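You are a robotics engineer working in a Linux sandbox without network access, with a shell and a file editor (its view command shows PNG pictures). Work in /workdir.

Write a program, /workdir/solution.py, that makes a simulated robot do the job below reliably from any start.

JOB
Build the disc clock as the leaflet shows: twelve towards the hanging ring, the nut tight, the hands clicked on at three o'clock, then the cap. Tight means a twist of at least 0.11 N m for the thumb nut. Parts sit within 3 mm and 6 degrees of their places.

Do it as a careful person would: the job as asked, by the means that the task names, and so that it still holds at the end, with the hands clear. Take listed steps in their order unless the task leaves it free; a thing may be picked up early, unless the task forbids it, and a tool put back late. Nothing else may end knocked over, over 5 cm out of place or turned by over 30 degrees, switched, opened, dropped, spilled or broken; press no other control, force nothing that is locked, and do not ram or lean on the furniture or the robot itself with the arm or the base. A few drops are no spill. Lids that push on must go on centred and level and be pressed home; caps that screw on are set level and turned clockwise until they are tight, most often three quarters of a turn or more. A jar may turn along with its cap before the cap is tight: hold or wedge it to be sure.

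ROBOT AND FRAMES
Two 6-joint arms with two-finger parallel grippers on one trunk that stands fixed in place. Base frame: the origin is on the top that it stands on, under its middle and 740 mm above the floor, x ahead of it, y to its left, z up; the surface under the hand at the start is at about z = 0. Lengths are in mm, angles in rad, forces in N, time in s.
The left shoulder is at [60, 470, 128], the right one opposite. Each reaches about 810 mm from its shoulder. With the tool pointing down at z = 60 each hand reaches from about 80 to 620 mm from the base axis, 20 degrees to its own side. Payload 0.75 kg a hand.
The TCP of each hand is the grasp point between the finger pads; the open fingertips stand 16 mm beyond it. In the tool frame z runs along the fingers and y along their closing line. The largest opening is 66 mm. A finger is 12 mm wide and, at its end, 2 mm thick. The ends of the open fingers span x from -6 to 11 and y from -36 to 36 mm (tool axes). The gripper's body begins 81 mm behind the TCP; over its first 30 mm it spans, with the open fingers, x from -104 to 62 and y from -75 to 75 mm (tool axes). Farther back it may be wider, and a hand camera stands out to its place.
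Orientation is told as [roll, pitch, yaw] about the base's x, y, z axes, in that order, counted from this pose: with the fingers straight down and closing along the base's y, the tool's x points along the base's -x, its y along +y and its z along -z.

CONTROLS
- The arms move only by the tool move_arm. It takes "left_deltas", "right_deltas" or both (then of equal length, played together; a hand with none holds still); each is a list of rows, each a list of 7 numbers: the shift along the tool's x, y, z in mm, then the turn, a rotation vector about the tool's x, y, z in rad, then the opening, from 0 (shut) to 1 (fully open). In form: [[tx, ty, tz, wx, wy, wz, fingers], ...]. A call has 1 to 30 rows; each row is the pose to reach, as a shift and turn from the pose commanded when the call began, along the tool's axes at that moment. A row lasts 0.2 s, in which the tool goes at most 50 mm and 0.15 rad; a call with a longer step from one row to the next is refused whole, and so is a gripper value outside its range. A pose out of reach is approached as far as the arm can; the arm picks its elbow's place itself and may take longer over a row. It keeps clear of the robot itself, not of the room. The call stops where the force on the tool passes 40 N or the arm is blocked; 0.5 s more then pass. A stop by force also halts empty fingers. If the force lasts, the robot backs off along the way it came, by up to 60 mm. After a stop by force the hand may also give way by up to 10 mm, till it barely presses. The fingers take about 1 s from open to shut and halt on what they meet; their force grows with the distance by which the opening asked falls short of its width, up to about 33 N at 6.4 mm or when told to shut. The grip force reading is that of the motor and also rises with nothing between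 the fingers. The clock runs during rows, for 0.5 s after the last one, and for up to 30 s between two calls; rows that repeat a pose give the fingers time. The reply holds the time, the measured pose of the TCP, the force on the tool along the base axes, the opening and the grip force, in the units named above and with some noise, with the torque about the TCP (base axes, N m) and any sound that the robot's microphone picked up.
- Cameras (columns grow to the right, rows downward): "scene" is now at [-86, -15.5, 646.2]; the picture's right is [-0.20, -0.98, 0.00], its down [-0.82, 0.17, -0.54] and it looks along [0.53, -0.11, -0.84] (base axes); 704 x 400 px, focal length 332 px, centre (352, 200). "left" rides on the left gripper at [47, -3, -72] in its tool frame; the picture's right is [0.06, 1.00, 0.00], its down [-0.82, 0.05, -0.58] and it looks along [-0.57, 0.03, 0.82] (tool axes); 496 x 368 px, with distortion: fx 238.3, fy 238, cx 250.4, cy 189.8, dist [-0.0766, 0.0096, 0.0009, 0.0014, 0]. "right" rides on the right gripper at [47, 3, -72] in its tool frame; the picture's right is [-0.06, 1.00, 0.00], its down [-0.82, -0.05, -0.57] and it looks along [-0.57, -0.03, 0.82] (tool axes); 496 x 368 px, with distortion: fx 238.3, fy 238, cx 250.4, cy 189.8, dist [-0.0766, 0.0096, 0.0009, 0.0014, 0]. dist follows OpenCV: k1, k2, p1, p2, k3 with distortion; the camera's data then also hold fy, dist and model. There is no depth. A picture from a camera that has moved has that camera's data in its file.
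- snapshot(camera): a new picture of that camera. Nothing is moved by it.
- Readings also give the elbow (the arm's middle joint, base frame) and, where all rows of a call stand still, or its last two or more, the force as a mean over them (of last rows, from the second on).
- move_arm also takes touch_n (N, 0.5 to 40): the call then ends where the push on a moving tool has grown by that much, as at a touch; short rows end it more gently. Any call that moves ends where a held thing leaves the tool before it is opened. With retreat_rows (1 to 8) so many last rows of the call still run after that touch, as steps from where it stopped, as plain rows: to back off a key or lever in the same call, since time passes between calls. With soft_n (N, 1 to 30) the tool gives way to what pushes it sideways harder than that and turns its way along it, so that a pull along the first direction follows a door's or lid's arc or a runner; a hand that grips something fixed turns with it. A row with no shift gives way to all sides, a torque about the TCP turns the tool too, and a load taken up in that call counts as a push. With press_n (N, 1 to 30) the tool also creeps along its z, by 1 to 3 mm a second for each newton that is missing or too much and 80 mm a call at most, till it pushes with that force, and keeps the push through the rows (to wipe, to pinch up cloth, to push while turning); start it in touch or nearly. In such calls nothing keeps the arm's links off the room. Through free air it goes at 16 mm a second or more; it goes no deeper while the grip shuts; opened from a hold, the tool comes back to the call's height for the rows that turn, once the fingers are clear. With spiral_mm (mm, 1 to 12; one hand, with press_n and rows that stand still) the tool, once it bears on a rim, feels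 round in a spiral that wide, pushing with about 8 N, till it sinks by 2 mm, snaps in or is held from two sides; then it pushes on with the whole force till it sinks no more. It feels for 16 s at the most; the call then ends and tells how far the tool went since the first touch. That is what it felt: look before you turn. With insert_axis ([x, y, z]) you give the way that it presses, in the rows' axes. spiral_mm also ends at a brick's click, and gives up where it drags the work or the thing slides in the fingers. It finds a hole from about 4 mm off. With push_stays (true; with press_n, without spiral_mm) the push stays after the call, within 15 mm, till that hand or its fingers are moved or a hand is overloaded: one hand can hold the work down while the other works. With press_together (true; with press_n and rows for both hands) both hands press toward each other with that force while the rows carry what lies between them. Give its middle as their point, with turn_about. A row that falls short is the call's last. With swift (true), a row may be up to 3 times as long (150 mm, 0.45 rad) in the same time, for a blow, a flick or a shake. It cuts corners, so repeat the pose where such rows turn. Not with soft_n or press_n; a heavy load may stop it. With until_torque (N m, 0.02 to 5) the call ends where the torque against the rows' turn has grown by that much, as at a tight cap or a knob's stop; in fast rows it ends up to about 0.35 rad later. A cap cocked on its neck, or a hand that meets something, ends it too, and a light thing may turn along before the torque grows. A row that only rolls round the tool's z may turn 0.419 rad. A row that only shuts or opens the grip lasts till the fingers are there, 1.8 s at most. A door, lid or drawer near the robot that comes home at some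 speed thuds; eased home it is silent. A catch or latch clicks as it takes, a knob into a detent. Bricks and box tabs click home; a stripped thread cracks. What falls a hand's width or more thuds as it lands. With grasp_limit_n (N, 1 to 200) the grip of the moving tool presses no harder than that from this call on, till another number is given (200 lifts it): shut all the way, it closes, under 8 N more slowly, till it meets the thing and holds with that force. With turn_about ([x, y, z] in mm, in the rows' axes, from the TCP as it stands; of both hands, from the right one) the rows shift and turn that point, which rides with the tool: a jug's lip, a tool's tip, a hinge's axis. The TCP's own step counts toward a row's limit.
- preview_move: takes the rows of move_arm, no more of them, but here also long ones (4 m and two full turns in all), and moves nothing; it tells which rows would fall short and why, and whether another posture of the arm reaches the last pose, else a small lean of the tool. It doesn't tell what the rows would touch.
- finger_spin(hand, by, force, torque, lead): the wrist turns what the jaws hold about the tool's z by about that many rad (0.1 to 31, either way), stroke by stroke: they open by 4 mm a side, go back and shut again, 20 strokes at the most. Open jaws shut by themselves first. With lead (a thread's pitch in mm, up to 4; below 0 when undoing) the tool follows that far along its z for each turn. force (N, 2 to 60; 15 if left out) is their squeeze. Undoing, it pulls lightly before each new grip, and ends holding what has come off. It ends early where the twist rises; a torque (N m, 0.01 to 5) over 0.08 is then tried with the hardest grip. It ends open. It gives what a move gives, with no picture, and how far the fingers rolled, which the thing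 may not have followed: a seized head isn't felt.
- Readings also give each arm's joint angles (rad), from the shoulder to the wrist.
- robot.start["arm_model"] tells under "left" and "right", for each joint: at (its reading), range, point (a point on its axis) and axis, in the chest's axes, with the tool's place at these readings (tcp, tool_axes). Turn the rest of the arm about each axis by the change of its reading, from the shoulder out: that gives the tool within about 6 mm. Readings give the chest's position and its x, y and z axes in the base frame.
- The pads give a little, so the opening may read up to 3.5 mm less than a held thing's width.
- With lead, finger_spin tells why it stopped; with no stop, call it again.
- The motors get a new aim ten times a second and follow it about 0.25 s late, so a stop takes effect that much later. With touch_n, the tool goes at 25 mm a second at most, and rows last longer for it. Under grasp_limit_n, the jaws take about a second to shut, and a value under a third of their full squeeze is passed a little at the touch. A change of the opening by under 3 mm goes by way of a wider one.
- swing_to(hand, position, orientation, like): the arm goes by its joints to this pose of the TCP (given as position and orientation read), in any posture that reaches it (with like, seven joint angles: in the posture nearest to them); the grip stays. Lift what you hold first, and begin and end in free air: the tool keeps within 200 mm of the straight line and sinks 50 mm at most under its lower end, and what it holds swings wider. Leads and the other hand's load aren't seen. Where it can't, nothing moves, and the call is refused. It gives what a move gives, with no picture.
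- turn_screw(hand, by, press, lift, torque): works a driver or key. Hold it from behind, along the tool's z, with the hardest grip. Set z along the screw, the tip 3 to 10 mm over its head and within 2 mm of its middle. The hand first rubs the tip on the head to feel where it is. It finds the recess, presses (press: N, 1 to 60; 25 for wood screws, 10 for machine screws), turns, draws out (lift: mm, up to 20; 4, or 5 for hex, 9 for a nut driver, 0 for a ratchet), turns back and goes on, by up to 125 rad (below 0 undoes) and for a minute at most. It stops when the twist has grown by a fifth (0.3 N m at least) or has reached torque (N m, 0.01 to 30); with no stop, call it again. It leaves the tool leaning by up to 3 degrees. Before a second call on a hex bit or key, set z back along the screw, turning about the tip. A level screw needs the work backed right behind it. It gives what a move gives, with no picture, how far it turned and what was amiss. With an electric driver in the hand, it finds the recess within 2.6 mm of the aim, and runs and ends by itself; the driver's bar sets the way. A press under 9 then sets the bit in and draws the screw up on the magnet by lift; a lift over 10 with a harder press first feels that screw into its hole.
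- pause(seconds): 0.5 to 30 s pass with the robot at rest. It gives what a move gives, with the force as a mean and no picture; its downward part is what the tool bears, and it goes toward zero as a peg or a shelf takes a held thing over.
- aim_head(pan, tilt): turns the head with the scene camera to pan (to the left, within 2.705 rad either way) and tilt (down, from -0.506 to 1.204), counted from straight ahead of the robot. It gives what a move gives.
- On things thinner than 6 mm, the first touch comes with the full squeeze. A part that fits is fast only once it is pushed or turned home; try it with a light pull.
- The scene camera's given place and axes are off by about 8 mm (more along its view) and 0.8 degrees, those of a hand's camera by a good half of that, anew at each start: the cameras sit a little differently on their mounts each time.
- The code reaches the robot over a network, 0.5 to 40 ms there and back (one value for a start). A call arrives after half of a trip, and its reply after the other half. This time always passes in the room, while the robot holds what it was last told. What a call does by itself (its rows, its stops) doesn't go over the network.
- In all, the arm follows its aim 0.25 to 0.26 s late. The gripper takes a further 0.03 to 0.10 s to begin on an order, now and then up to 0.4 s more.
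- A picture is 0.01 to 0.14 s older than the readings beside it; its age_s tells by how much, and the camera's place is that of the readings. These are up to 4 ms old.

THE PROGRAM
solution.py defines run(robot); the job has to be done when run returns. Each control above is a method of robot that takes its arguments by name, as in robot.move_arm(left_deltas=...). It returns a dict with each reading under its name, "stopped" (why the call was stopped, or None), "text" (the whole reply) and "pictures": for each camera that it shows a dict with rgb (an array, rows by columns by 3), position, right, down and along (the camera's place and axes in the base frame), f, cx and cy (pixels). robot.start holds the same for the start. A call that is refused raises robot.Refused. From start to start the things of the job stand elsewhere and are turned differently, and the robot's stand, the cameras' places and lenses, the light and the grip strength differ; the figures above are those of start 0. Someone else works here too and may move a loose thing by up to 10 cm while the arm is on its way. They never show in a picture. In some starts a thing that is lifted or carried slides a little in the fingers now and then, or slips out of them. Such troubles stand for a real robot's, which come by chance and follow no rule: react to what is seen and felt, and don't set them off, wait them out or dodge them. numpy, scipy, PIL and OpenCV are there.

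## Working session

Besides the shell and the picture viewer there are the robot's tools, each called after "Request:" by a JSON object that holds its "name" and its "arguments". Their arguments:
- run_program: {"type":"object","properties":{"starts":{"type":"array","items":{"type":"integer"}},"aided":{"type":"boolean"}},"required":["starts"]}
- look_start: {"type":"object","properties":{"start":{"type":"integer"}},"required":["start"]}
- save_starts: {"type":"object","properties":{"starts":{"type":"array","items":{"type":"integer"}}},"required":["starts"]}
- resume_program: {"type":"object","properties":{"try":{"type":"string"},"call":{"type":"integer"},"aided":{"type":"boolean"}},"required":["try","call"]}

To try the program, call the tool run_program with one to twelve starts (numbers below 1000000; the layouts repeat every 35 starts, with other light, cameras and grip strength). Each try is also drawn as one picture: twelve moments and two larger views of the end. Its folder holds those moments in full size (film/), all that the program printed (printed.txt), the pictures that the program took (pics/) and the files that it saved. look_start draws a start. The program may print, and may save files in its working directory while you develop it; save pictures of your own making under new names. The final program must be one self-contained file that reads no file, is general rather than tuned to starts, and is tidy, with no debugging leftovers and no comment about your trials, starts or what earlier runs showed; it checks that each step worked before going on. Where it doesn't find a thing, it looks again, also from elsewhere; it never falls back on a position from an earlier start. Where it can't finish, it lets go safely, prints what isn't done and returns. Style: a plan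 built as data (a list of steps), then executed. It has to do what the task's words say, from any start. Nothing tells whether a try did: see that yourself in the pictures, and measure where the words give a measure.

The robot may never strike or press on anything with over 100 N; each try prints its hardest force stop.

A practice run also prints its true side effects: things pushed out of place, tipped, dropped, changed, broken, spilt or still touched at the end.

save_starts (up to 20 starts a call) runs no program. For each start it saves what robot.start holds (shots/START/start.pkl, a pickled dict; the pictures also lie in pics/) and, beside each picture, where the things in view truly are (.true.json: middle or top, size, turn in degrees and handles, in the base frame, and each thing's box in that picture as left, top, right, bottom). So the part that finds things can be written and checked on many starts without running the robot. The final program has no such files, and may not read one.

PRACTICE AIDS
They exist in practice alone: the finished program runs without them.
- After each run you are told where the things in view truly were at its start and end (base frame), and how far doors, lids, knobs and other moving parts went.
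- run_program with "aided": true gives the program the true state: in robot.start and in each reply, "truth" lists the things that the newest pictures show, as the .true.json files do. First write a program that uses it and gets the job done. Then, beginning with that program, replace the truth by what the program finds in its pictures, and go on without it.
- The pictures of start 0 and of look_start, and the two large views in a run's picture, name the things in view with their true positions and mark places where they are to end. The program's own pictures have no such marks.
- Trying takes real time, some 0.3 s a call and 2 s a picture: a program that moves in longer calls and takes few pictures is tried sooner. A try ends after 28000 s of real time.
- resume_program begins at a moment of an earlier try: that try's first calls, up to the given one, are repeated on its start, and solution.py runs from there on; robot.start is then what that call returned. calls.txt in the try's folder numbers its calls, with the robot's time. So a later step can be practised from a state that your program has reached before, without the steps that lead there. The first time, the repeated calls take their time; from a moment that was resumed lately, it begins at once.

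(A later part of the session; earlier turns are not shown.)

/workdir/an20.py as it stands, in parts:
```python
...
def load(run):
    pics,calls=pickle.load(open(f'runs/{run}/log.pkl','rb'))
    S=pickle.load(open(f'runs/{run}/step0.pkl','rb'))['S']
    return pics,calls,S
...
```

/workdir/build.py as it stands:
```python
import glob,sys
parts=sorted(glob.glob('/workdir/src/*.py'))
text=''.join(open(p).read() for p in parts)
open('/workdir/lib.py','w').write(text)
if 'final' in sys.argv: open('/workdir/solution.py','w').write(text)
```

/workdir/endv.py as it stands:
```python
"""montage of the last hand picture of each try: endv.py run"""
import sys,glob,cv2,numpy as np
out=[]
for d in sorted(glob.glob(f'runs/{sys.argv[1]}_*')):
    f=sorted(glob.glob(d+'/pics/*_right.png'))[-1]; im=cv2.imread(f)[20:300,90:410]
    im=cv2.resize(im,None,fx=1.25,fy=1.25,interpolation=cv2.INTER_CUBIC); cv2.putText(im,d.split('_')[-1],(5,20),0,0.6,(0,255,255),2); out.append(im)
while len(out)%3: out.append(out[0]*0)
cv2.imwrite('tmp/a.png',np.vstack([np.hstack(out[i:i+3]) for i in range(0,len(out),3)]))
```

```bash
cd /workdir; for r in 210 175 187 168; do grep "inspect dial" runs/052_start$r/log.txt | tail -2 | cut -c1-130; done; grep "inspect dial" runs/050_start180/log.txt | cut -c1-130; python3 build.py final; cmp solution.py tmp/final_052.py && echo same
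```

```text
 167 inspect dial [-3.7 -0.3  0.5] y-0.2 t2.7 <[211. -35.  34.] y88 t3> <[211.2 -31.    0. ] y85 t0>
 172 inspect dial [ 0.7  0.3 -0.3] y-1.7 t0.2 <[211. -30.  37.] y86 t0> <[211.2 -31.    0. ] y85 t0>
 201 inspect dial [-3.1 -0.6  0.4] y0.1 t2.9 <[210. -33.  34.] y88 t3> <[210.2 -29.    0. ] y85 t0>
 206 inspect dial [ 1.   0.3 -0.1] y-0.9 t0.1 <[210. -28.  37.] y87 t0> <[210.2 -29.    0. ] y85 t0>
 187 inspect dial [2.2 0.4 0.2] y-0.2 t2.7 <[215.  -5.  34.] y-89 t3> <[215.3  -2.    0. ] y-92 t0>
 192 inspect dial [-1.4 -0.4 -0.3] y-0.2 t0.1 <[215.  -1.  37.] y-90 t0> <[215.3  -2.    0. ] y-92 t0>
 189 inspect dial [ 1.9 -0.7  0.2] y0.3 t2.7 <[193.  -2.  34.] y-143 t3> <[195.5  -1.    0. ] y-146 t0>
 195 inspect dial [-0.5  0.1 -0.6] y0.4 t0.4 <[195.  -1.  37.] y-143 t0> <[195.5  -1.    0. ] y-146 t0>
 169 inspect dial [-0.  -1.6 -0.3] y-0.2 t0.5 <[213.  38.  37.] y-163 t0> <[213.7  37.2   0. ] y-166 t0>
 171 inspect dial [-0.  -1.6 -0.5] y0.0 t0.4 <[213.  38.  37.] y-163 t0> <[213.7  37.2   0. ] y-166 t0>
 269 inspect dial [-0.1 -1.1 -0. ] y-0.1 t0.3 <[211.  37.  37.] y-166 t0> <[210.8  36.7   0. ] y-169 t0>
 367 inspect dial [-0.1 -1.1 -0.3] y-2.3 t0.2 <[191.  24.  37.] y-171 t0> <[190.9  23.3   0. ] y-172 t0>
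same
```

Request:
{"name": "run_program", "arguments": {"starts": [212,213,214,215,216,217,218,219,220,221,222,223]}}

```text
start 212: the program ran to its end; ended at 942 s after 505 calls; force stops 0; side effects: none; picture: runs/053_start212/film.png
truly, at the start (base frame, mm): clock plaque middle [156.0, 12.0, 10.0], turned -88.0 degrees; rubber spacer middle [61.0, -116.0, 5.0], turned 11.0 degrees; painted dial middle [166.0, 192.0, 35.0], turned -84.0 degrees; brass washer middle [215.0, -315.0, 18.0], turned -91.0 degrees; clock movement middle [221.0, -143.0, 40.0], turned 33.0 degrees; thumb nut middle [125.0, -270.0, 14.0], turned 130.0 degrees; hour hand middle [81.0, -248.0, 21.0], turned -91.0 degrees; minute hand middle [90.0, -179.0, 21.0], turned -91.0 degrees; centre cap middle [127.0, -229.0, 15.0], turned -25.0 degrees; clock leaflet middle [389.0, -34.0, 133.0], turned -89.0 degrees; dial rest middle [166.0, 192.0, 18.0], turned -109.0 degrees; clock parts board middle [141.0, -239.0, 12.0], turned -91.0 degrees
truly, at the end (base frame, mm): clock plaque middle [139.0, -25.0, 10.0], turned -127.0 degrees; rubber spacer middle [132.0, -19.0, 34.0], turned -33.0 degrees; painted dial middle [132.0, -18.0, 42.0], turned -128.0 degrees; brass washer middle [132.0, -19.0, 39.0], turned -84.0 degrees; clock movement middle [132.0, -19.0, 43.0], turned -37.0 degrees; thumb nut middle [132.0, -19.0, 44.0], turned -57.0 degrees; hour hand middle [124.0, -30.0, 55.0], turned -128.0 degrees; minute hand middle [151.0, -34.0, 64.0], turned -128.0 degrees; centre cap middle [132.0, -19.0, 75.0], turned -122.0 degrees; clock parts board middle [141.0, -239.0, 12.0], turned -91.0 degrees; dial rest middle [166.0, 192.0, 18.0], turned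 -109.0 degrees; clock leaflet middle [389.0, -34.0, 133.0], turned -89.0 degrees
The clock is built.

start 213: the program ran to its end; ended at 809 s after 440 calls; force stops 0; side effects: none; picture: runs/053_start213/film.png
truly, at the start (base frame, mm): clock plaque middle [234.0, 45.0, 10.0], turned -167.0 degrees; rubber spacer middle [80.0, -297.0, 5.0], turned 105.0 degrees; painted dial middle [139.0, 279.0, 35.0], turned -35.0 degrees; brass washer middle [273.0, -260.0, 18.0], turned -90.0 degrees; clock movement middle [297.0, -176.0, 40.0], turned -7.0 degrees; thumb nut middle [177.0, -269.0, 14.0], turned 29.0 degrees; hour hand middle [138.0, -194.0, 21.0], turned -90.0 degrees; minute hand middle [147.0, -125.0, 21.0], turned -90.0 degrees; clock leaflet middle [438.0, 40.0, 133.0], turned -90.0 degrees; clock parts board middle [198.0, -185.0, 12.0], turned -90.0 degrees; dial rest middle [139.0, 279.0, 18.0], turned -60.0 degrees
truly, at the end (base frame, mm): clock plaque middle [213.0, 25.0, 10.0], turned 178.0 degrees; rubber spacer middle [213.0, 35.0, 34.0], turned 102.0 degrees; painted dial middle [213.0, 34.0, 42.0], turned 180.0 degrees; brass washer middle [213.0, 34.0, 39.0], turned -13.0 degrees; clock movement middle [213.0, 34.0, 43.0], turned -92.0 degrees; thumb nut middle [213.0, 34.0, 44.0], turned 149.0 degrees; hour hand middle [199.0, 34.0, 55.0], turned 179.0 degrees; minute hand middle [212.0, 10.0, 64.0], turned 179.0 degrees; centre cap middle [213.0, 34.0, 75.0], turned -61.0 degrees; clock parts board middle [198.0, -185.0, 12.0], turned -90.0 degrees; dial rest middle [139.0, 280.0, 18.0], turned -60.0 degrees; clock leaflet middle [438.0, 40.0, 133.0], turned -90.0 degrees; brush box middle [270.0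, -723.0, 10.0], turned 1.0 degrees
The clock is built.

start 214: the program ran to its end; ended at 868 s after 485 calls; force stops 0; side effects: none; picture: runs/053_start214/film.png
truly, at the start (base frame, mm): clock plaque middle [177.0, 36.0, 10.0], turned -79.0 degrees; rubber spacer middle [31.0, -138.0, 5.0], turned -83.0 degrees; painted dial middle [212.0, 232.0, 35.0], turned -70.0 degrees; brass washer middle [273.0, -260.0, 18.0], turned -90.0 degrees; clock movement middle [65.0, -214.0, 35.0], turned 179.0 degrees; thumb nut middle [160.0, -246.0, 14.0], turned -160.0 degrees; hour hand middle [138.0, -194.0, 21.0], turned -90.0 degrees; minute hand middle [147.0, -125.0, 21.0], turned -90.0 degrees; centre cap middle [175.0, -210.0, 15.0], turned 10.0 degrees; clock leaflet middle [437.0, 15.0, 133.0], turned -95.0 degrees; dial rest middle [212.0, 232.0, 18.0], turned -95.0 degrees; clock parts board middle [198.0, -185.0, 12.0], turned -90.0 degrees
truly, at the end (base frame, mm): clock plaque middle [160.0, 6.0, 10.0], turned -94.0 degrees; rubber spacer middle [151.0, 6.0, 34.0], turned -180.0 degrees; painted dial middle [151.0, 6.0, 42.0], turned -96.0 degrees; brass washer middle [151.0, 7.0, 39.0], turned -161.0 degrees; clock movement middle [151.0, 7.0, 43.0], turned 176.0 degrees; thumb nut middle [151.0, 7.0, 44.0], turned -89.0 degrees; hour hand middle [150.0, -7.0, 55.0], turned -96.0 degrees; minute hand middle [175.0, 5.0, 64.0], turned -96.0 degrees; centre cap middle [151.0, 7.0, 75.0], turned -24.0 degrees; clock parts board middle [198.0, -185.0, 12.0], turned -90.0 degrees; dial rest middle [212.0, 232.0, 18.0], turned -95.0 degrees; clock leaflet middle [437.0, 15.0, 133.0], turned -95.0 degrees; brush box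 middle [270.0, -723.0, 10.0], turned 1.0 degrees
The clock is built.

start 215: the program ran to its end; ended at 904 s after 505 calls; force stops 0; side effects: none; picture: runs/053_start215/film.png
truly, at the start (base frame, mm): clock plaque middle [205.0, 35.0, 10.0], turned 104.0 degrees; rubber spacer middle [318.0, -207.0, 9.0], turned -130.0 degrees; painted dial middle [198.0, 274.0, 35.0], turned -44.0 degrees; brass washer middle [273.0, -260.0, 18.0], turned -90.0 degrees; clock movement middle [405.0, -303.0, 31.0], turned 79.0 degrees; thumb nut middle [200.0, -275.0, 14.0], turned -48.0 degrees; hour hand middle [138.0, -194.0, 21.0], turned -90.0 degrees; minute hand middle [147.0, -125.0, 21.0], turned -90.0 degrees; centre cap middle [276.0, -161.0, 15.0], turned 104.0 degrees; clock leaflet middle [435.0, 105.0, 133.0], turned -90.0 degrees; clock parts board middle [198.0, -185.0, 12.0], turned -90.0 degrees; dial rest middle [198.0, 274.0, 18.0], turned -69.0 degrees
truly, at the end (base frame, mm): clock plaque middle [183.0, 23.0, 10.0], turned 94.0 degrees; rubber spacer middle [191.0, 24.0, 34.0], turned -52.0 degrees; painted dial middle [191.0, 24.0, 42.0], turned 93.0 degrees; clock movement middle [192.0, 24.0, 43.0], turned -176.0 degrees; thumb nut middle [192.0, 24.0, 44.0], turned 43.0 degrees; hour hand middle [191.0, 38.0, 55.0], turned 93.0 degrees; minute hand middle [168.0, 23.0, 64.0], turned 93.0 degrees; centre cap middle [192.0, 24.0, 75.0], turned -163.0 degrees; dial rest middle [198.0, 275.0, 18.0], turned -69.0 degrees; clock parts board middle [198.0, -185.0, 12.0], turned -90.0 degrees; clock leaflet middle [435.0, 105.0, 133.0], turned -90.0 degrees; brush box middle [270.0, -723.0, 10.0], turned 1.0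 degrees
The clock is built.

start 216: the program ran to its end; ended at 881 s after 489 calls; force stops 0; side effects: none; picture: runs/053_start216/film.png
truly, at the start (base frame, mm): clock plaque middle [219.0, 54.0, 10.0], turned -77.0 degrees; rubber spacer middle [54.0, -179.0, 5.0], turned 48.0 degrees; painted dial middle [149.0, 254.0, 35.0], turned -91.0 degrees; brass washer middle [273.0, -260.0, 18.0], turned -90.0 degrees; clock movement middle [337.0, -292.0, 31.0], turned 177.0 degrees; thumb nut middle [222.0, -287.0, 14.0], turned -113.0 degrees; hour hand middle [138.0, -194.0, 21.0], turned -90.0 degrees; minute hand middle [147.0, -125.0, 21.0], turned -90.0 degrees; centre cap middle [158.0, -259.0, 15.0], turned 66.0 degrees; clock leaflet middle [438.0, 40.0, 133.0], turned -90.0 degrees; clock parts board middle [198.0, -185.0, 12.0], turned -90.0 degrees; dial rest middle [149.0, 254.0, 18.0], turned -116.0 degrees
truly, at the end (base frame, mm): clock plaque middle [195.0, 19.0, 10.0], turned -99.0 degrees; rubber spacer middle [186.0, 21.0, 34.0], turned -7.0 degrees; painted dial middle [186.0, 22.0, 42.0], turned -99.0 degrees; brass washer middle [186.0, 21.0, 39.0], turned -41.0 degrees; clock movement middle [186.0, 21.0, 43.0], turned -99.0 degrees; thumb nut middle [186.0, 21.0, 44.0], turned 70.0 degrees; hour hand middle [184.0, 6.0, 55.0], turned -98.0 degrees; minute hand middle [209.0, 17.0, 64.0], turned -100.0 degrees; centre cap middle [186.0, 21.0, 75.0], turned 133.0 degrees; clock parts board middle [198.0, -185.0, 12.0], turned -90.0 degrees; dial rest middle [149.0, 254.0, 18.0], turned -116.0 degrees; clock leaflet middle [438.0, 40.0, 133.0], turned -90.0 degrees; brush box middle [270.0, -723.0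, 10.0], turned 1.0 degrees
The clock is built.

start 217: the program ran to its end; ended at 1218 s after 642 calls; force stops 0; side effects: none; picture: runs/053_start217/film.png
truly, at the start (base frame, mm): clock plaque middle [158.0, 43.0, 10.0], turned -172.0 degrees; rubber spacer middle [299.0, 0.0, 5.0], turned 26.0 degrees; painted dial middle [149.0, 252.0, 35.0], turned -69.0 degrees; brass washer middle [278.0, -262.0, 18.0], turned -91.0 degrees; clock movement middle [76.0, -279.0, 36.0], turned -19.0 degrees; thumb nut middle [194.0, -260.0, 14.0], turned -55.0 degrees; hour hand middle [144.0, -195.0, 21.0], turned -91.0 degrees; minute hand middle [153.0, -126.0, 21.0], turned -91.0 degrees; centre cap middle [236.0, -225.0, 15.0], turned 154.0 degrees; clock leaflet middle [439.0, 21.0, 133.0], turned -91.0 degrees; clock parts board middle [204.0, -186.0, 12.0], turned -91.0 degrees; dial rest middle [149.0, 252.0, 18.0], turned -94.0 degrees
truly, at the end (base frame, mm): clock plaque middle [126.0, 6.0, 10.0], turned 165.0 degrees; rubber spacer middle [128.0, 15.0, 34.0], turned -100.0 degrees; painted dial middle [129.0, 15.0, 42.0], turned 164.0 degrees; clock movement middle [129.0, 15.0, 43.0], turned -15.0 degrees; thumb nut middle [129.0, 15.0, 44.0], turned 109.0 degrees; hour hand middle [115.0, 18.0, 55.0], turned 164.0 degrees; minute hand middle [122.0, -8.0, 64.0], turned 164.0 degrees; centre cap middle [129.0, 15.0, 75.0], turned -168.0 degrees; clock parts board middle [197.0, -183.0, 12.0], turned -92.0 degrees; dial rest middle [148.0, 252.0, 18.0], turned -94.0 degrees; clock leaflet middle [439.0, 21.0, 133.0], turned -91.0 degrees; brush box middle [270.0, -723.0, 10.0], turned 1.0 degrees
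The clock is built.

start 218: the program ran to its end; ended at 873 s after 491 calls; force stops 0; side effects: none; picture: runs/053_start218/film.png
truly, at the start (base frame, mm): clock plaque middle [181.0, 34.0, 10.0], turned -84.0 degrees; rubber spacer middle [367.0, -266.0, 5.0], turned 79.0 degrees; painted dial middle [139.0, 235.0, 35.0], turned -38.0 degrees; brass washer middle [273.0, -260.0, 18.0], turned -90.0 degrees; clock movement middle [281.0, -113.0, 40.0], turned -108.0 degrees; thumb nut middle [188.0, -267.0, 14.0], turned 28.0 degrees; hour hand middle [138.0, -194.0, 21.0], turned -90.0 degrees; minute hand middle [147.0, -125.0, 21.0], turned -90.0 degrees; clock leaflet middle [438.0, 40.0, 133.0], turned -90.0 degrees; clock parts board middle [198.0, -185.0, 12.0], turned -90.0 degrees; dial rest middle [139.0, 235.0, 18.0], turned -63.0 degrees
truly, at the end (base frame, mm): clock plaque middle [161.0, 13.0, 10.0], turned -93.0 degrees; rubber spacer middle [152.0, 13.0, 34.0], turned 165.0 degrees; painted dial middle [152.0, 13.0, 42.0], turned -93.0 degrees; brass washer middle [152.0, 13.0, 39.0], turned -21.0 degrees; clock movement middle [152.0, 13.0, 43.0], turned -93.0 degrees; thumb nut middle [152.0, 13.0, 44.0], turned 123.0 degrees; hour hand middle [151.0, -1.0, 55.0], turned -93.0 degrees; minute hand middle [176.0, 12.0, 64.0], turned -93.0 degrees; centre cap middle [152.0, 13.0, 75.0], turned -79.0 degrees; clock parts board middle [198.0, -186.0, 12.0], turned -90.0 degrees; dial rest middle [139.0, 235.0, 18.0], turned -63.0 degrees; clock leaflet middle [438.0, 40.0, 133.0], turned -90.0 degrees; brush box middle [270.0, -723.0, 10.0], turned 1.0 degrees
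The clock is built.

start 219: the program ran to its end; ended at 915 s after 502 calls; force stops 0; side effects: none; picture: runs/053_start219/film.png
truly, at the start (base frame, mm): clock plaque middle [154.0, 47.0, 10.0], turned 6.0 degrees; rubber spacer middle [135.0, -278.0, 14.0], turned -46.0 degrees; painted dial middle [172.0, 260.0, 35.0], turned -65.0 degrees; brass washer middle [273.0, -260.0, 18.0], turned -90.0 degrees; clock movement middle [380.0, -283.0, 31.0], turned 104.0 degrees; thumb nut middle [230.0, -253.0, 14.0], turned -58.0 degrees; hour hand middle [138.0, -194.0, 21.0], turned -90.0 degrees; minute hand middle [147.0, -125.0, 21.0], turned -90.0 degrees; centre cap middle [276.0, -169.0, 15.0], turned 81.0 degrees; clock leaflet middle [440.0, 4.0, 133.0], turned -89.0 degrees; clock parts board middle [198.0, -185.0, 12.0], turned -90.0 degrees; dial rest middle [172.0, 260.0, 18.0], turned -90.0 degrees
truly, at the end (base frame, mm): clock plaque middle [134.0, 16.0, 10.0], turned -11.0 degrees; rubber spacer middle [132.0, 7.0, 34.0], turned 38.0 degrees; painted dial middle [132.0, 6.0, 42.0], turned -11.0 degrees; clock movement middle [133.0, 7.0, 43.0], turned 169.0 degrees; thumb nut middle [133.0, 7.0, 44.0], turned 126.0 degrees; hour hand middle [147.0, 4.0, 55.0], turned -12.0 degrees; minute hand middle [138.0, 31.0, 64.0], turned -12.0 degrees; centre cap middle [133.0, 7.0, 75.0], turned 173.0 degrees; clock parts board middle [198.0, -186.0, 12.0], turned -90.0 degrees; dial rest middle [172.0, 260.0, 18.0], turned -90.0 degrees; clock leaflet middle [440.0, 4.0, 133.0], turned -89.0 degrees; brush box middle [270.0, -723.0, 10.0], turned 1.0 degrees
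The clock is built.

start 220: the program ran to its end; ended at 853 s after 485 calls; force stops 0; side effects: none; picture: runs/053_start220/film.png
truly, at the start (base frame, mm): clock plaque middle [183.0, 46.0, 10.0], turned -85.0 degrees; rubber spacer middle [290.0, -142.0, 14.0], turned 19.0 degrees; painted dial middle [194.0, 238.0, 35.0], turned -50.0 degrees; brass washer middle [270.0, -264.0, 18.0], turned -97.0 degrees; clock movement middle [131.0, -265.0, 40.0], turned -77.0 degrees; thumb nut middle [201.0, -244.0, 14.0], turned -132.0 degrees; hour hand middle [144.0, -182.0, 21.0], turned -97.0 degrees; minute hand middle [161.0, -114.0, 21.0], turned -97.0 degrees; centre cap middle [238.0, -202.0, 15.0], turned -120.0 degrees; clock leaflet middle [443.0, 39.0, 133.0], turned -91.0 degrees; clock parts board middle [205.0, -180.0, 12.0], turned -97.0 degrees; dial rest middle [194.0, 238.0, 18.0], turned -75.0 degrees
truly, at the end (base frame, mm): clock plaque middle [172.0, 26.0, 10.0], turned -88.0 degrees; rubber spacer middle [163.0, 25.0, 34.0], turned -81.0 degrees; painted dial middle [163.0, 26.0, 42.0], turned -86.0 degrees; brass washer middle [163.0, 25.0, 39.0], turned -37.0 degrees; clock movement middle [163.0, 25.0, 43.0], turned 2.0 degrees; thumb nut middle [163.0, 25.0, 44.0], turned -37.0 degrees; hour hand middle [164.0, 11.0, 55.0], turned -87.0 degrees; minute hand middle [187.0, 27.0, 64.0], turned -87.0 degrees; centre cap middle [163.0, 25.0, 75.0], turned -53.0 degrees; clock parts board middle [204.0, -177.0, 12.0], turned -97.0 degrees; dial rest middle [193.0, 237.0, 18.0], turned -75.0 degrees; clock leaflet middle [443.0, 39.0, 133.0], turned -91.0 degrees; brush box middle [270.0, -723.0, 10.0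], turned 1.0 degrees
The clock is built.

start 221: the program ran to its end; ended at 854 s after 485 calls; force stops 0; side effects: none; picture: runs/053_start221/film.png
truly, at the start (base frame, mm): clock plaque middle [228.0, 39.0, 10.0], turned -166.0 degrees; rubber spacer middle [325.0, -188.0, 5.0], turned 176.0 degrees; painted dial middle [180.0, 242.0, 35.0], turned -58.0 degrees; brass washer middle [273.0, -260.0, 18.0], turned -90.0 degrees; clock movement middle [91.0, -299.0, 38.0], turned -54.0 degrees; thumb nut middle [192.0, -243.0, 14.0], turned -13.0 degrees; hour hand middle [138.0, -194.0, 21.0], turned -90.0 degrees; minute hand middle [147.0, -125.0, 21.0], turned -90.0 degrees; centre cap middle [184.0, -186.0, 15.0], turned 95.0 degrees; clock leaflet middle [444.0, 111.0, 133.0], turned -88.0 degrees; clock parts board middle [198.0, -185.0, 12.0], turned -90.0 degrees; dial rest middle [180.0, 242.0, 18.0], turned -83.0 degrees
truly, at the end (base frame, mm): clock plaque middle [203.0, 8.0, 10.0], turned 162.0 degrees; rubber spacer middle [206.0, 16.0, 34.0], turned -145.0 degrees; painted dial middle [206.0, 16.0, 42.0], turned 161.0 degrees; brass washer middle [206.0, 16.0, 39.0], turned -99.0 degrees; clock movement middle [206.0, 16.0, 43.0], turned -18.0 degrees; thumb nut middle [206.0, 16.0, 44.0], turned 131.0 degrees; hour hand middle [192.0, 21.0, 55.0], turned 161.0 degrees; minute hand middle [198.0, -6.0, 64.0], turned 160.0 degrees; centre cap middle [206.0, 16.0, 75.0], turned 121.0 degrees; clock parts board middle [198.0, -185.0, 12.0], turned -90.0 degrees; dial rest middle [180.0, 242.0, 18.0], turned -83.0 degrees; clock leaflet middle [444.0, 111.0, 133.0], turned -88.0 degrees; brush box middle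 [270.0, -723.0, 10.0], turned 1.0 degrees
The clock is built.

start 222: the program ran to its end; ended at 906 s after 497 calls; force stops 0; side effects: none; picture: runs/053_start222/film.png
truly, at the start (base frame, mm): clock plaque middle [216.0, -10.0, 10.0], turned 178.0 degrees; rubber spacer middle [107.0, -352.0, 10.0], turned 0.0 degrees; painted dial middle [152.0, 225.0, 35.0], turned -66.0 degrees; brass washer middle [273.0, -310.0, 18.0], turned -90.0 degrees; clock movement middle [58.0, -190.0, 35.0], turned -153.0 degrees; thumb nut middle [176.0, -273.0, 14.0], turned 125.0 degrees; hour hand middle [138.0, -244.0, 21.0], turned -90.0 degrees; minute hand middle [147.0, -175.0, 21.0], turned -90.0 degrees; centre cap middle [209.0, -221.0, 15.0], turned -103.0 degrees; clock leaflet middle [433.0, 6.0, 133.0], turned -88.0 degrees; clock parts board middle [198.0, -235.0, 12.0], turned -90.0 degrees; dial rest middle [152.0, 225.0, 18.0], turned -91.0 degrees
truly, at the end (base frame, mm): clock plaque middle [197.0, -33.0, 10.0], turned 164.0 degrees; rubber spacer middle [200.0, -24.0, 34.0], turned -55.0 degrees; painted dial middle [199.0, -24.0, 42.0], turned 165.0 degrees; brass washer middle [199.0, -24.0, 39.0], turned -56.0 degrees; clock movement middle [199.0, -24.0, 43.0], turned 164.0 degrees; thumb nut middle [199.0, -24.0, 44.0], turned -99.0 degrees; hour hand middle [186.0, -20.0, 55.0], turned 164.0 degrees; minute hand middle [193.0, -47.0, 64.0], turned 164.0 degrees; centre cap middle [199.0, -24.0, 75.0], turned -122.0 degrees; clock parts board middle [198.0, -235.0, 12.0], turned -90.0 degrees; dial rest middle [152.0, 226.0, 18.0], turned -91.0 degrees; clock leaflet middle [433.0, 6.0, 133.0], turned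 -88.0 degrees
The clock is built.

start 223: the program ran to its end; ended at 984 s after 543 calls; force stops 0; side effects: none; picture: runs/053_start223/film.png
truly, at the start (base frame, mm): clock plaque middle [208.0, 36.0, 10.0], turned -77.0 degrees; rubber spacer middle [226.0, -359.0, 5.0], turned -6.0 degrees; painted dial middle [187.0, 228.0, 35.0], turned -66.0 degrees; brass washer middle [273.0, -260.0, 18.0], turned -90.0 degrees; clock movement middle [43.0, -160.0, 31.0], turned 150.0 degrees; thumb nut middle [156.0, -269.0, 14.0], turned -76.0 degrees; hour hand middle [138.0, -194.0, 21.0], turned -90.0 degrees; minute hand middle [147.0, -125.0, 21.0], turned -90.0 degrees; clock leaflet middle [430.0, 88.0, 133.0], turned -87.0 degrees; clock parts board middle [198.0, -185.0, 12.0], turned -90.0 degrees; dial rest middle [187.0, 228.0, 18.0], turned -91.0 degrees
truly, at the end (base frame, mm): clock plaque middle [177.0, 22.0, 10.0], turned -98.0 degrees; rubber spacer middle [168.0, 24.0, 34.0], turned 78.0 degrees; painted dial middle [168.0, 24.0, 42.0], turned -96.0 degrees; brass washer middle [167.0, 23.0, 39.0], turned -153.0 degrees; clock movement middle [168.0, 23.0, 43.0], turned 172.0 degrees; thumb nut middle [168.0, 23.0, 44.0], turned -22.0 degrees; hour hand middle [166.0, 9.0, 55.0], turned -97.0 degrees; minute hand middle [191.0, 20.0, 64.0], turned -97.0 degrees; centre cap middle [168.0, 23.0, 75.0], turned -159.0 degrees; clock parts board middle [198.0, -185.0, 12.0], turned -90.0 degrees; dial rest middle [187.0, 229.0, 18.0], turned -91.0 degrees; clock leaflet middle [430.0, 88.0, 133.0], turned -87.0 degrees; brush box middle [270.0, -723.0, 10.0], turned 1.0 degrees
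The clock is built.
```

```bash
cd /workdir; ls runs/053_start217; head -c 1200 runs/053_start217/calls.txt; echo; grep -o -h -i "heard[^;]\{0,60\}\|stopped[^;]\{0,80\}" runs/053_start*/calls.txt | sed 's/row [0-9]*/row N/' | sort | uniq -c | sort -rn | head -20; python3 endv.py 053
```

```text
calls.txt
film
film.png
pics
printed.txt
solution.py
1 4.4 s move_arm
2 6.7 s move_arm
3 7.9 s aim_head
4 7.9 s snapshot
5 13.9 s move_arm
6 13.9 s snapshot
7 14.0 s snapshot
8 18.5 s move_arm
9 18.5 s snapshot
10 25.2 s move_arm
11 26.3 s move_arm
12 26.3 s snapshot
13 33.1 s move_arm
14 35.4 s move_arm
15 39.2 s move_arm
16 39.3 s snapshot
17 39.3 s snapshot
18 44.0 s move_arm
19 44.0 s snapshot
20 47.5 s move_arm
21 47.5 s snapshot
22 53.9 s move_arm
23 53.9 s snapshot
24 58.8 s move_arm
25 58.8 s snapshot
26 62.9 s move_arm
27 62.9 s snapshot
28 65.5 s move_arm
29 67.8 s move_arm
30 70.2 s move_arm
31 71.3 s move_arm
32 73.2 s move_arm
33 74.3 s move_arm
34 75.8 s move_arm
35 77.1 s move_arm
36 78.8 s move_arm
37 78.8 s snapshot
38 84.9 s move_arm
39 84.9 s snapshot
40 87.3 s move_arm
41 89.6 s move_arm
42 92.0 s move_arm
43 94.3 s move_arm
44 96.6 s move_arm
45 97.7 s move_arm
46 97.7 s snapshot
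47 99.0 s move_arm
48 100.1 s move_arm
49 101.2 s move_arm
50 102.3 s move_arm
51 103.8 s move_arm
52 105.3 s move_arm
53 106.8 s move_arm
54 108.1 s move_arm
55 109.8 s move_arm
56 112.7 s move_arm
57 112.7 s snapshot
58 116.2 s move_arm
59 118.6 s move_arm
60 120.9 s move_arm
61 122.0 s move_arm
62 125.7 s move_arm
63 126.8 s move_arm
```

View /workdir/tmp/a.png

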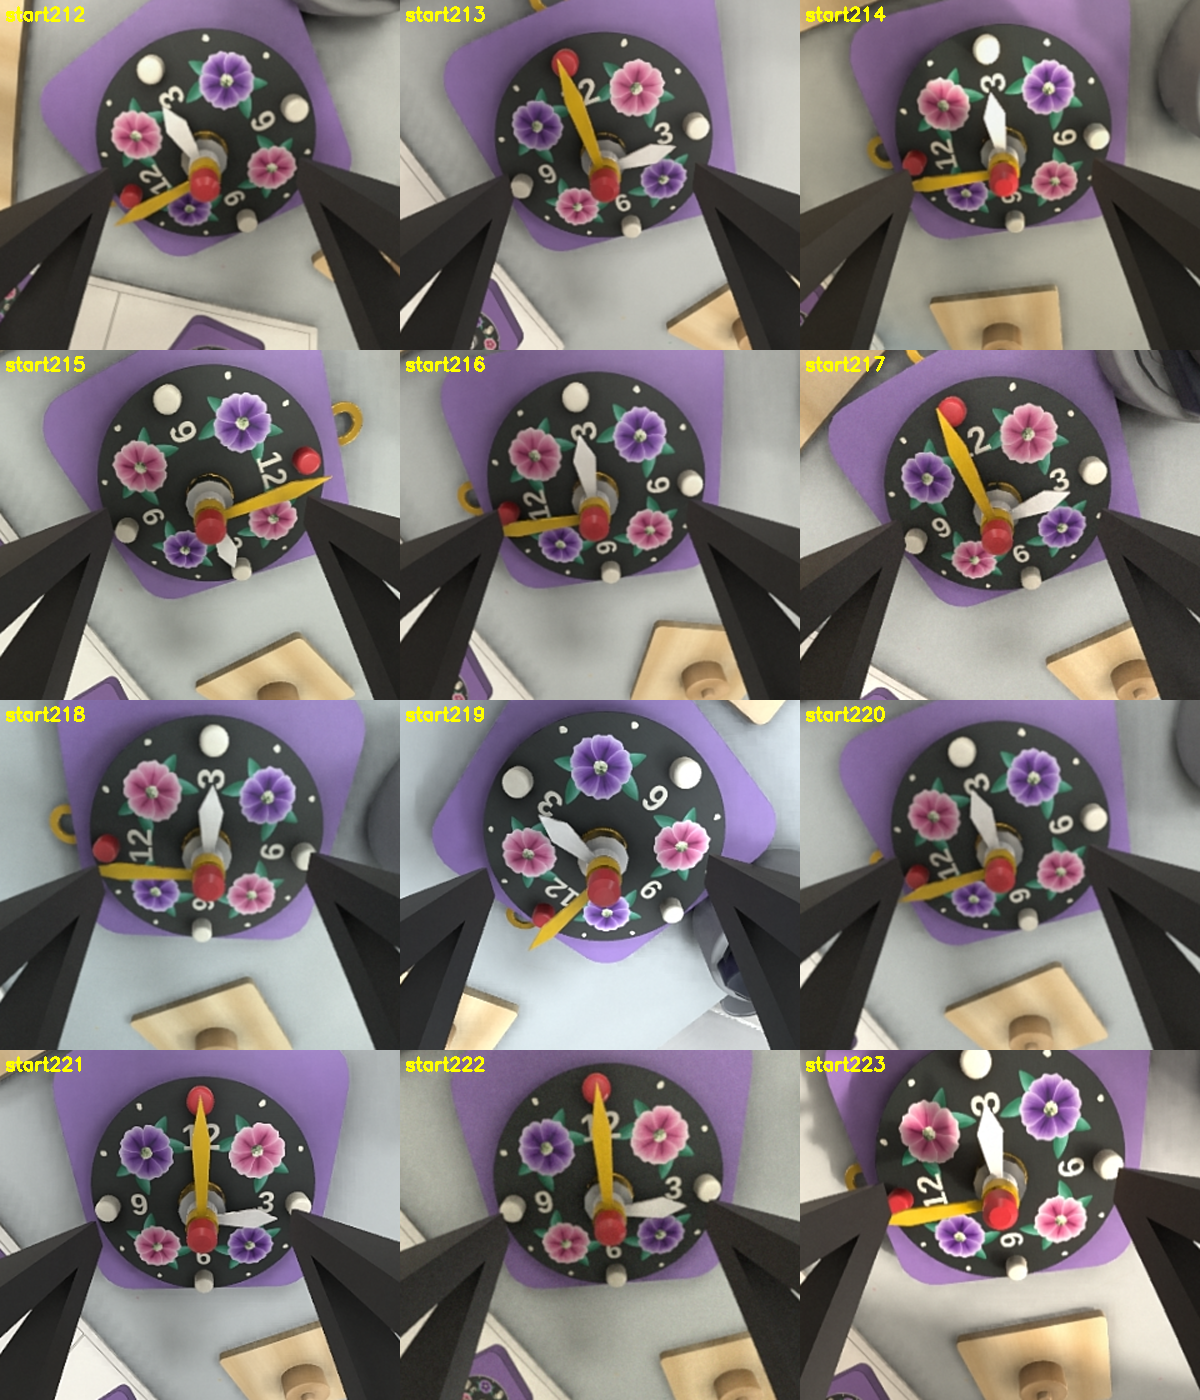

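```bash
cd /workdir && ls runs/053_start217/pics | head -4; cat runs/053_start217/pics/$(ls runs/053_start217/pics | grep 'right.json' | sed -n 3p) | head -c 500; echo; python3 - <<'E'
import glob,json,numpy as np,os
for d in sorted(glob.glob('runs/053_*')):
    seq=[]
    for f in sorted(glob.glob(d+'/pics/*.json')):
        if 'true' in f or 'scene' in f: continue
        j=json.load(open(f)); seq.append((os.path.basename(f)[:-5],np.array(j['position'])))
    low=[f"{n[:3]}{n[4]}({p[0]:.0f},{p[1]:.0f})" for n,p in seq if p[2]<150 and (p[1]<-95 or p[1]>150)]
    print(d[-3:],len(seq),len(low),' '.join(low) if d[-3:] in('213','217','223') else '')
E
python3 - <<'E'
import glob,cv2,numpy as np,os
fs=[f for f in sorted(glob.glob('/workdir/runs/053_start217/pics/*.png')) if 'scene' not in f]
out=[]
for f in fs:
    im=cv2.resize(cv2.imread(f),(150,112),interpolation=cv2.INTER_AREA); cv2.putText(im,os.path.basename(f)[:5],(2,12),0,0.4,(0,0,255),1); out.append(im)
while len(out)%12: out.append(out[0]*0)
cv2.imwrite('/workdir/tmp/a.png',np.vstack([np.hstack(out[i:i+12]) for i in range(0,len(out),12)]))
E
```

```text
000_left.json
000_left.png
000_right.json
000_right.png
{"position": [174.0, -257.2, 259.7], "right": [-0.8461, 0.5331, -0.001], "down": [0.4382, 0.6966, 0.5681], "along": [0.3035, 0.4801, -0.823], "f": 238.3, "cx": 250.4, "cy": 189.8, "fy": 238.0, "dist": [-0.0766, 0.0096, 0.0009, 0.0014, 0], "model": "radial", "age_s": 0.043}
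212 82 17 
213 77 16 035r(342,-184) 046r(340,-187) 073r(54,-335) 085r(56,-336) 135l(159,211) 144l(159,214) 182r(230,-256) 192r(231,-258) 233r(152,-307) 242r(154,-306) 383r(136,-224) 391r(137,-226) 429r(168,-130) 439r(170,-129) 461r(174,-185) 470r(174,-185)
214 77 17 
215 80 19 
216 77 17 
217 109 25 035r(38,-316) 047r(39,-316) 158l(183,313) 166l(182,314) 213r(231,-258) 222r(233,-256) 264r(147,-266) 272r(146,-266) 422r(137,-220) 433r(137,-220) 446r(4,-228) 465r(32,-287) 474r(29,-289) 484r(160,-211) 497r(86,-183) 515r(148,-268) 530r(264,-165) 549r(189,-255) 563r(137,-163) 585r(120,-241) 593r(121,-241) 626r(164,-118) 635r(164,-120) 665r(195,-236) 675r(195,-238)
218 74 16 
219 82 16 
220 76 17 
221 79 19 
222 82 19 
223 95 23 034r(79,-184) 045r(78,-186) 101r(189,-335) 110r(189,-334) 159l(125,248) 169l(126,252) 214r(233,-244) 224r(230,-244) 234r(188,-102) 243r(190,-103) 248r(163,-162) 261r(156,-155) 271r(154,-153) 314r(136,-228) 323r(135,-226) 331r(176,-308) 339r(177,-307) 481r(135,-224) 489r(135,-225) 530r(77,-121) 538r(77,-123) 563r(241,-230) 572r(240,-230)
```

View /workdir/tmp/a.png

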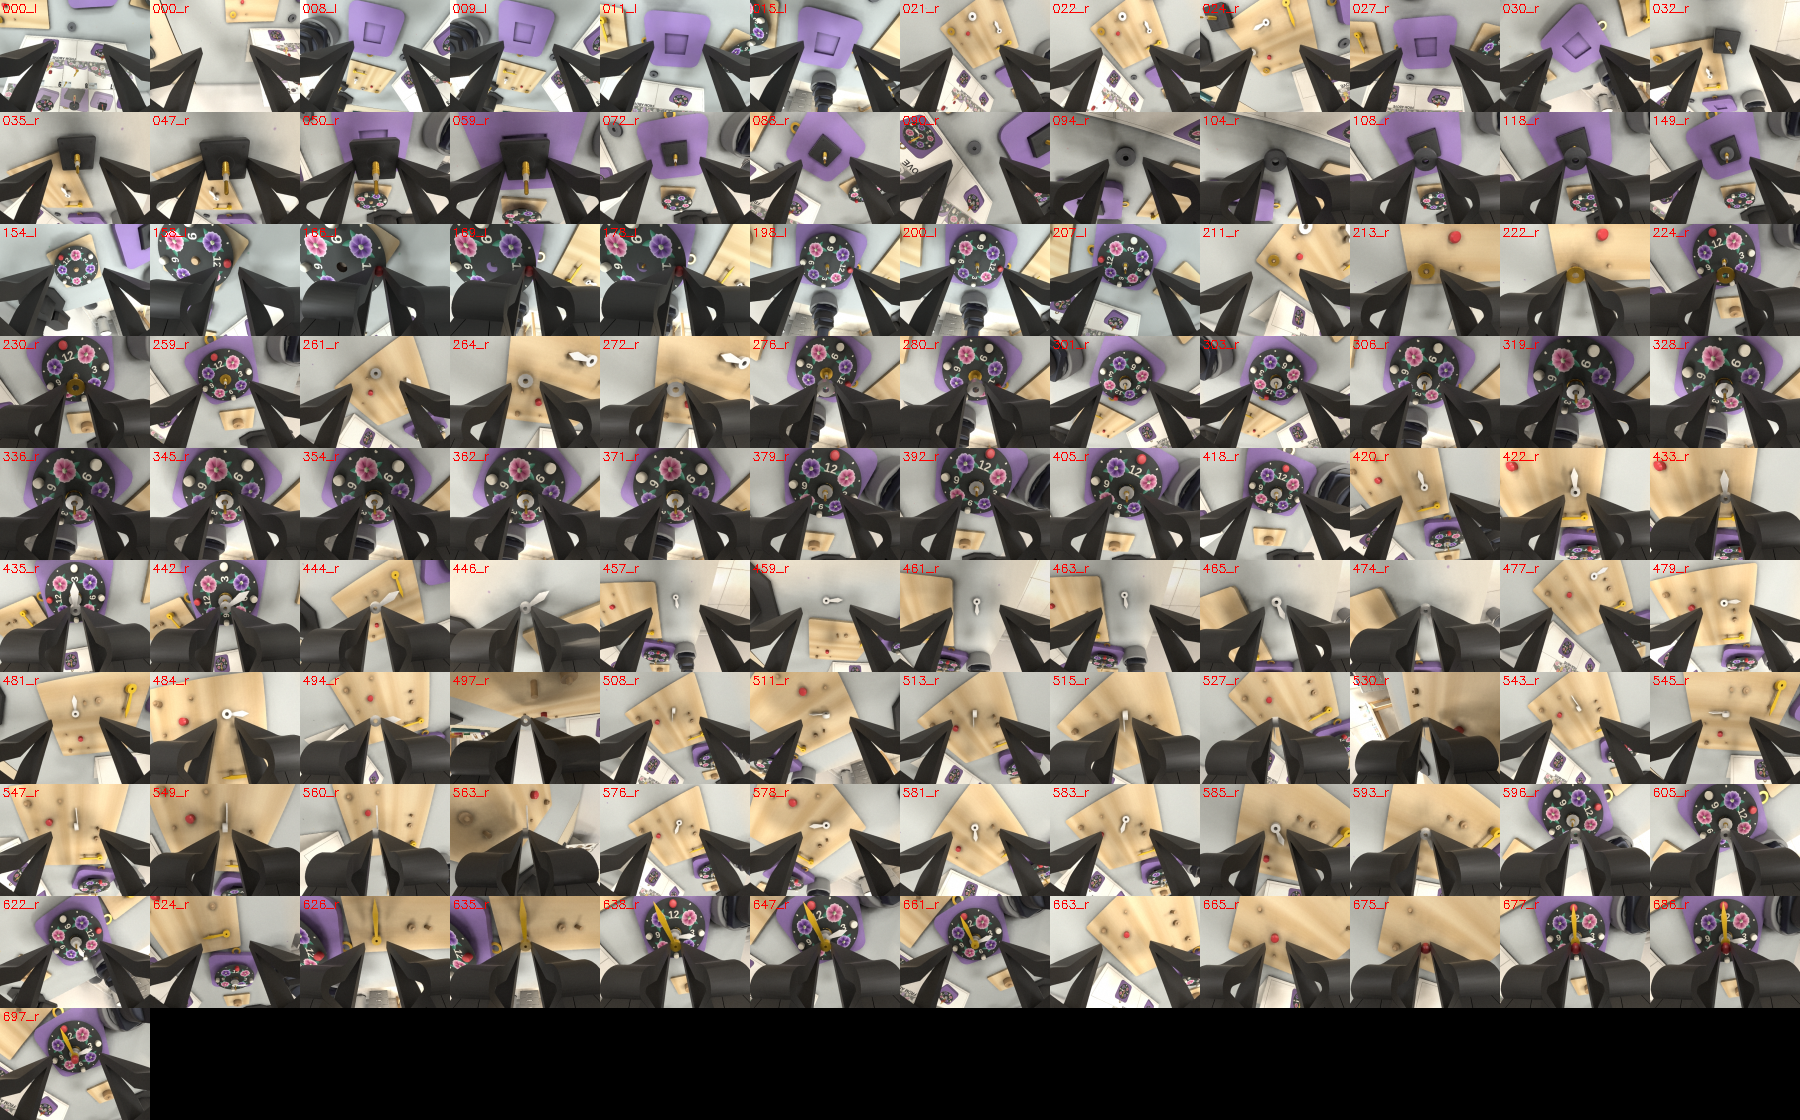

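```bash
cd /workdir && python3 - <<'E'
import glob,cv2,numpy as np,os
rows=[]
for r,lo,hi in (('215',30,150),('221',30,150),('222',60,170),('223',205,350)):
    fs=[f for f in sorted(glob.glob(f'runs/053_start{r}/pics/*_right.png')) if lo<=int(os.path.basename(f)[:3])<=hi][:24]
    out=[]
    for f in fs:
        im=cv2.resize(cv2.imread(f),(150,112),interpolation=cv2.INTER_AREA); cv2.putText(im,r+':'+os.path.basename(f)[:3],(2,12),0,0.4,(0,0,255),1); out.append(im)
    while len(out)%12: out.append(out[0]*0)
    rows+=[np.hstack(out[i:i+12]) for i in range(0,len(out),12)]
cv2.imwrite('tmp/a.png',np.vstack(rows))
E
cmp solution.py runs/053_start217/solution.py && echo "solution.py is the tested file"; awk 'length>120' solution.py | wc -l; grep -c "open(" solution.py
```

```text
solution.py is the tested file
0
0
```

View /workdir/tmp/a.png

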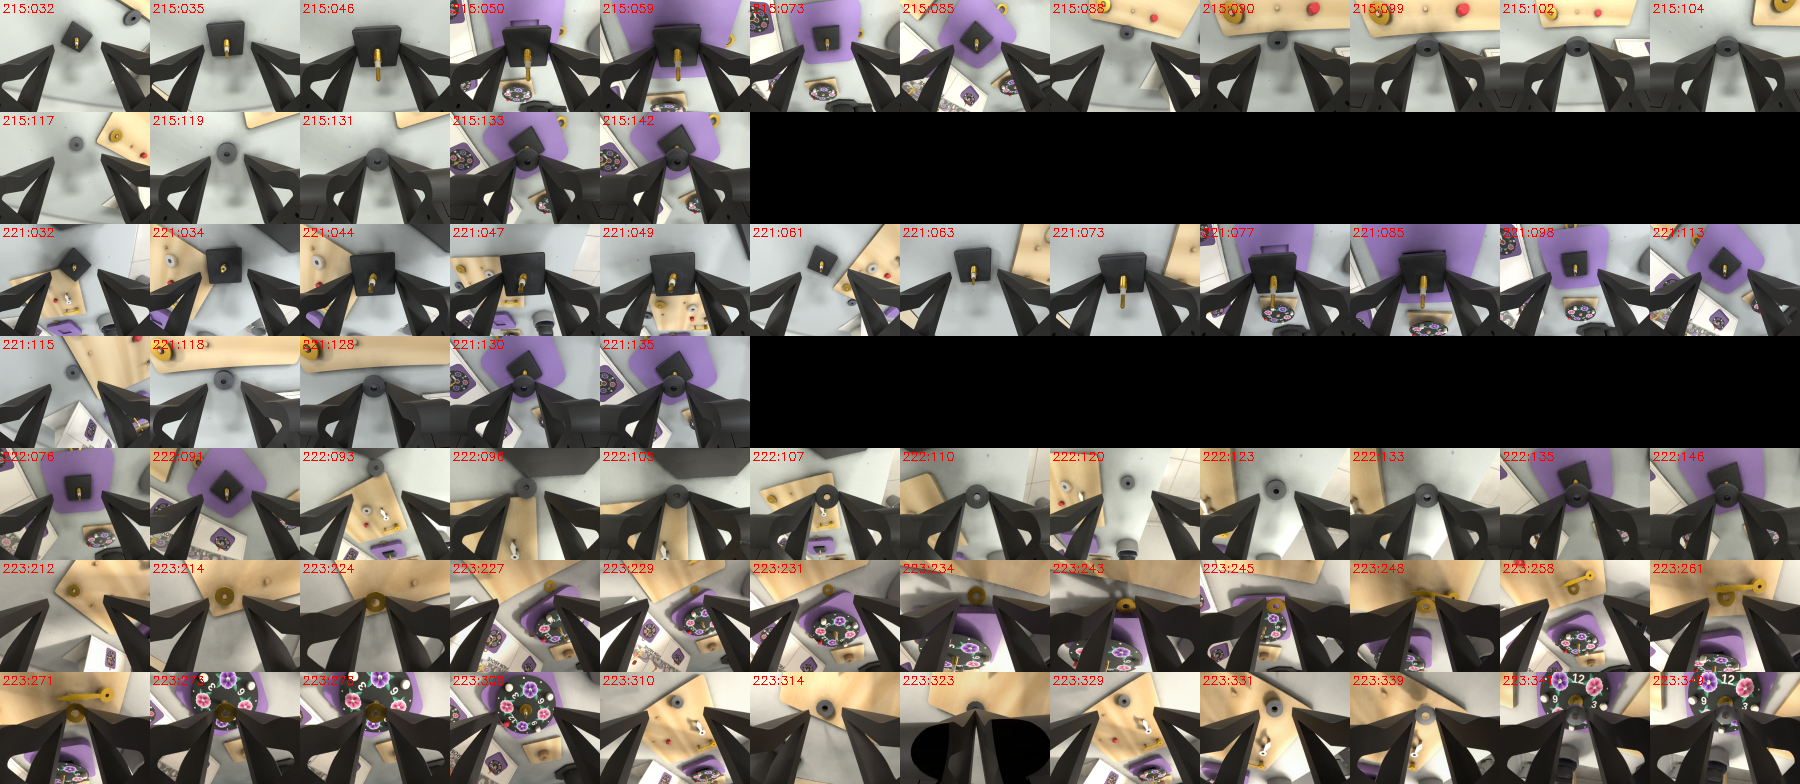

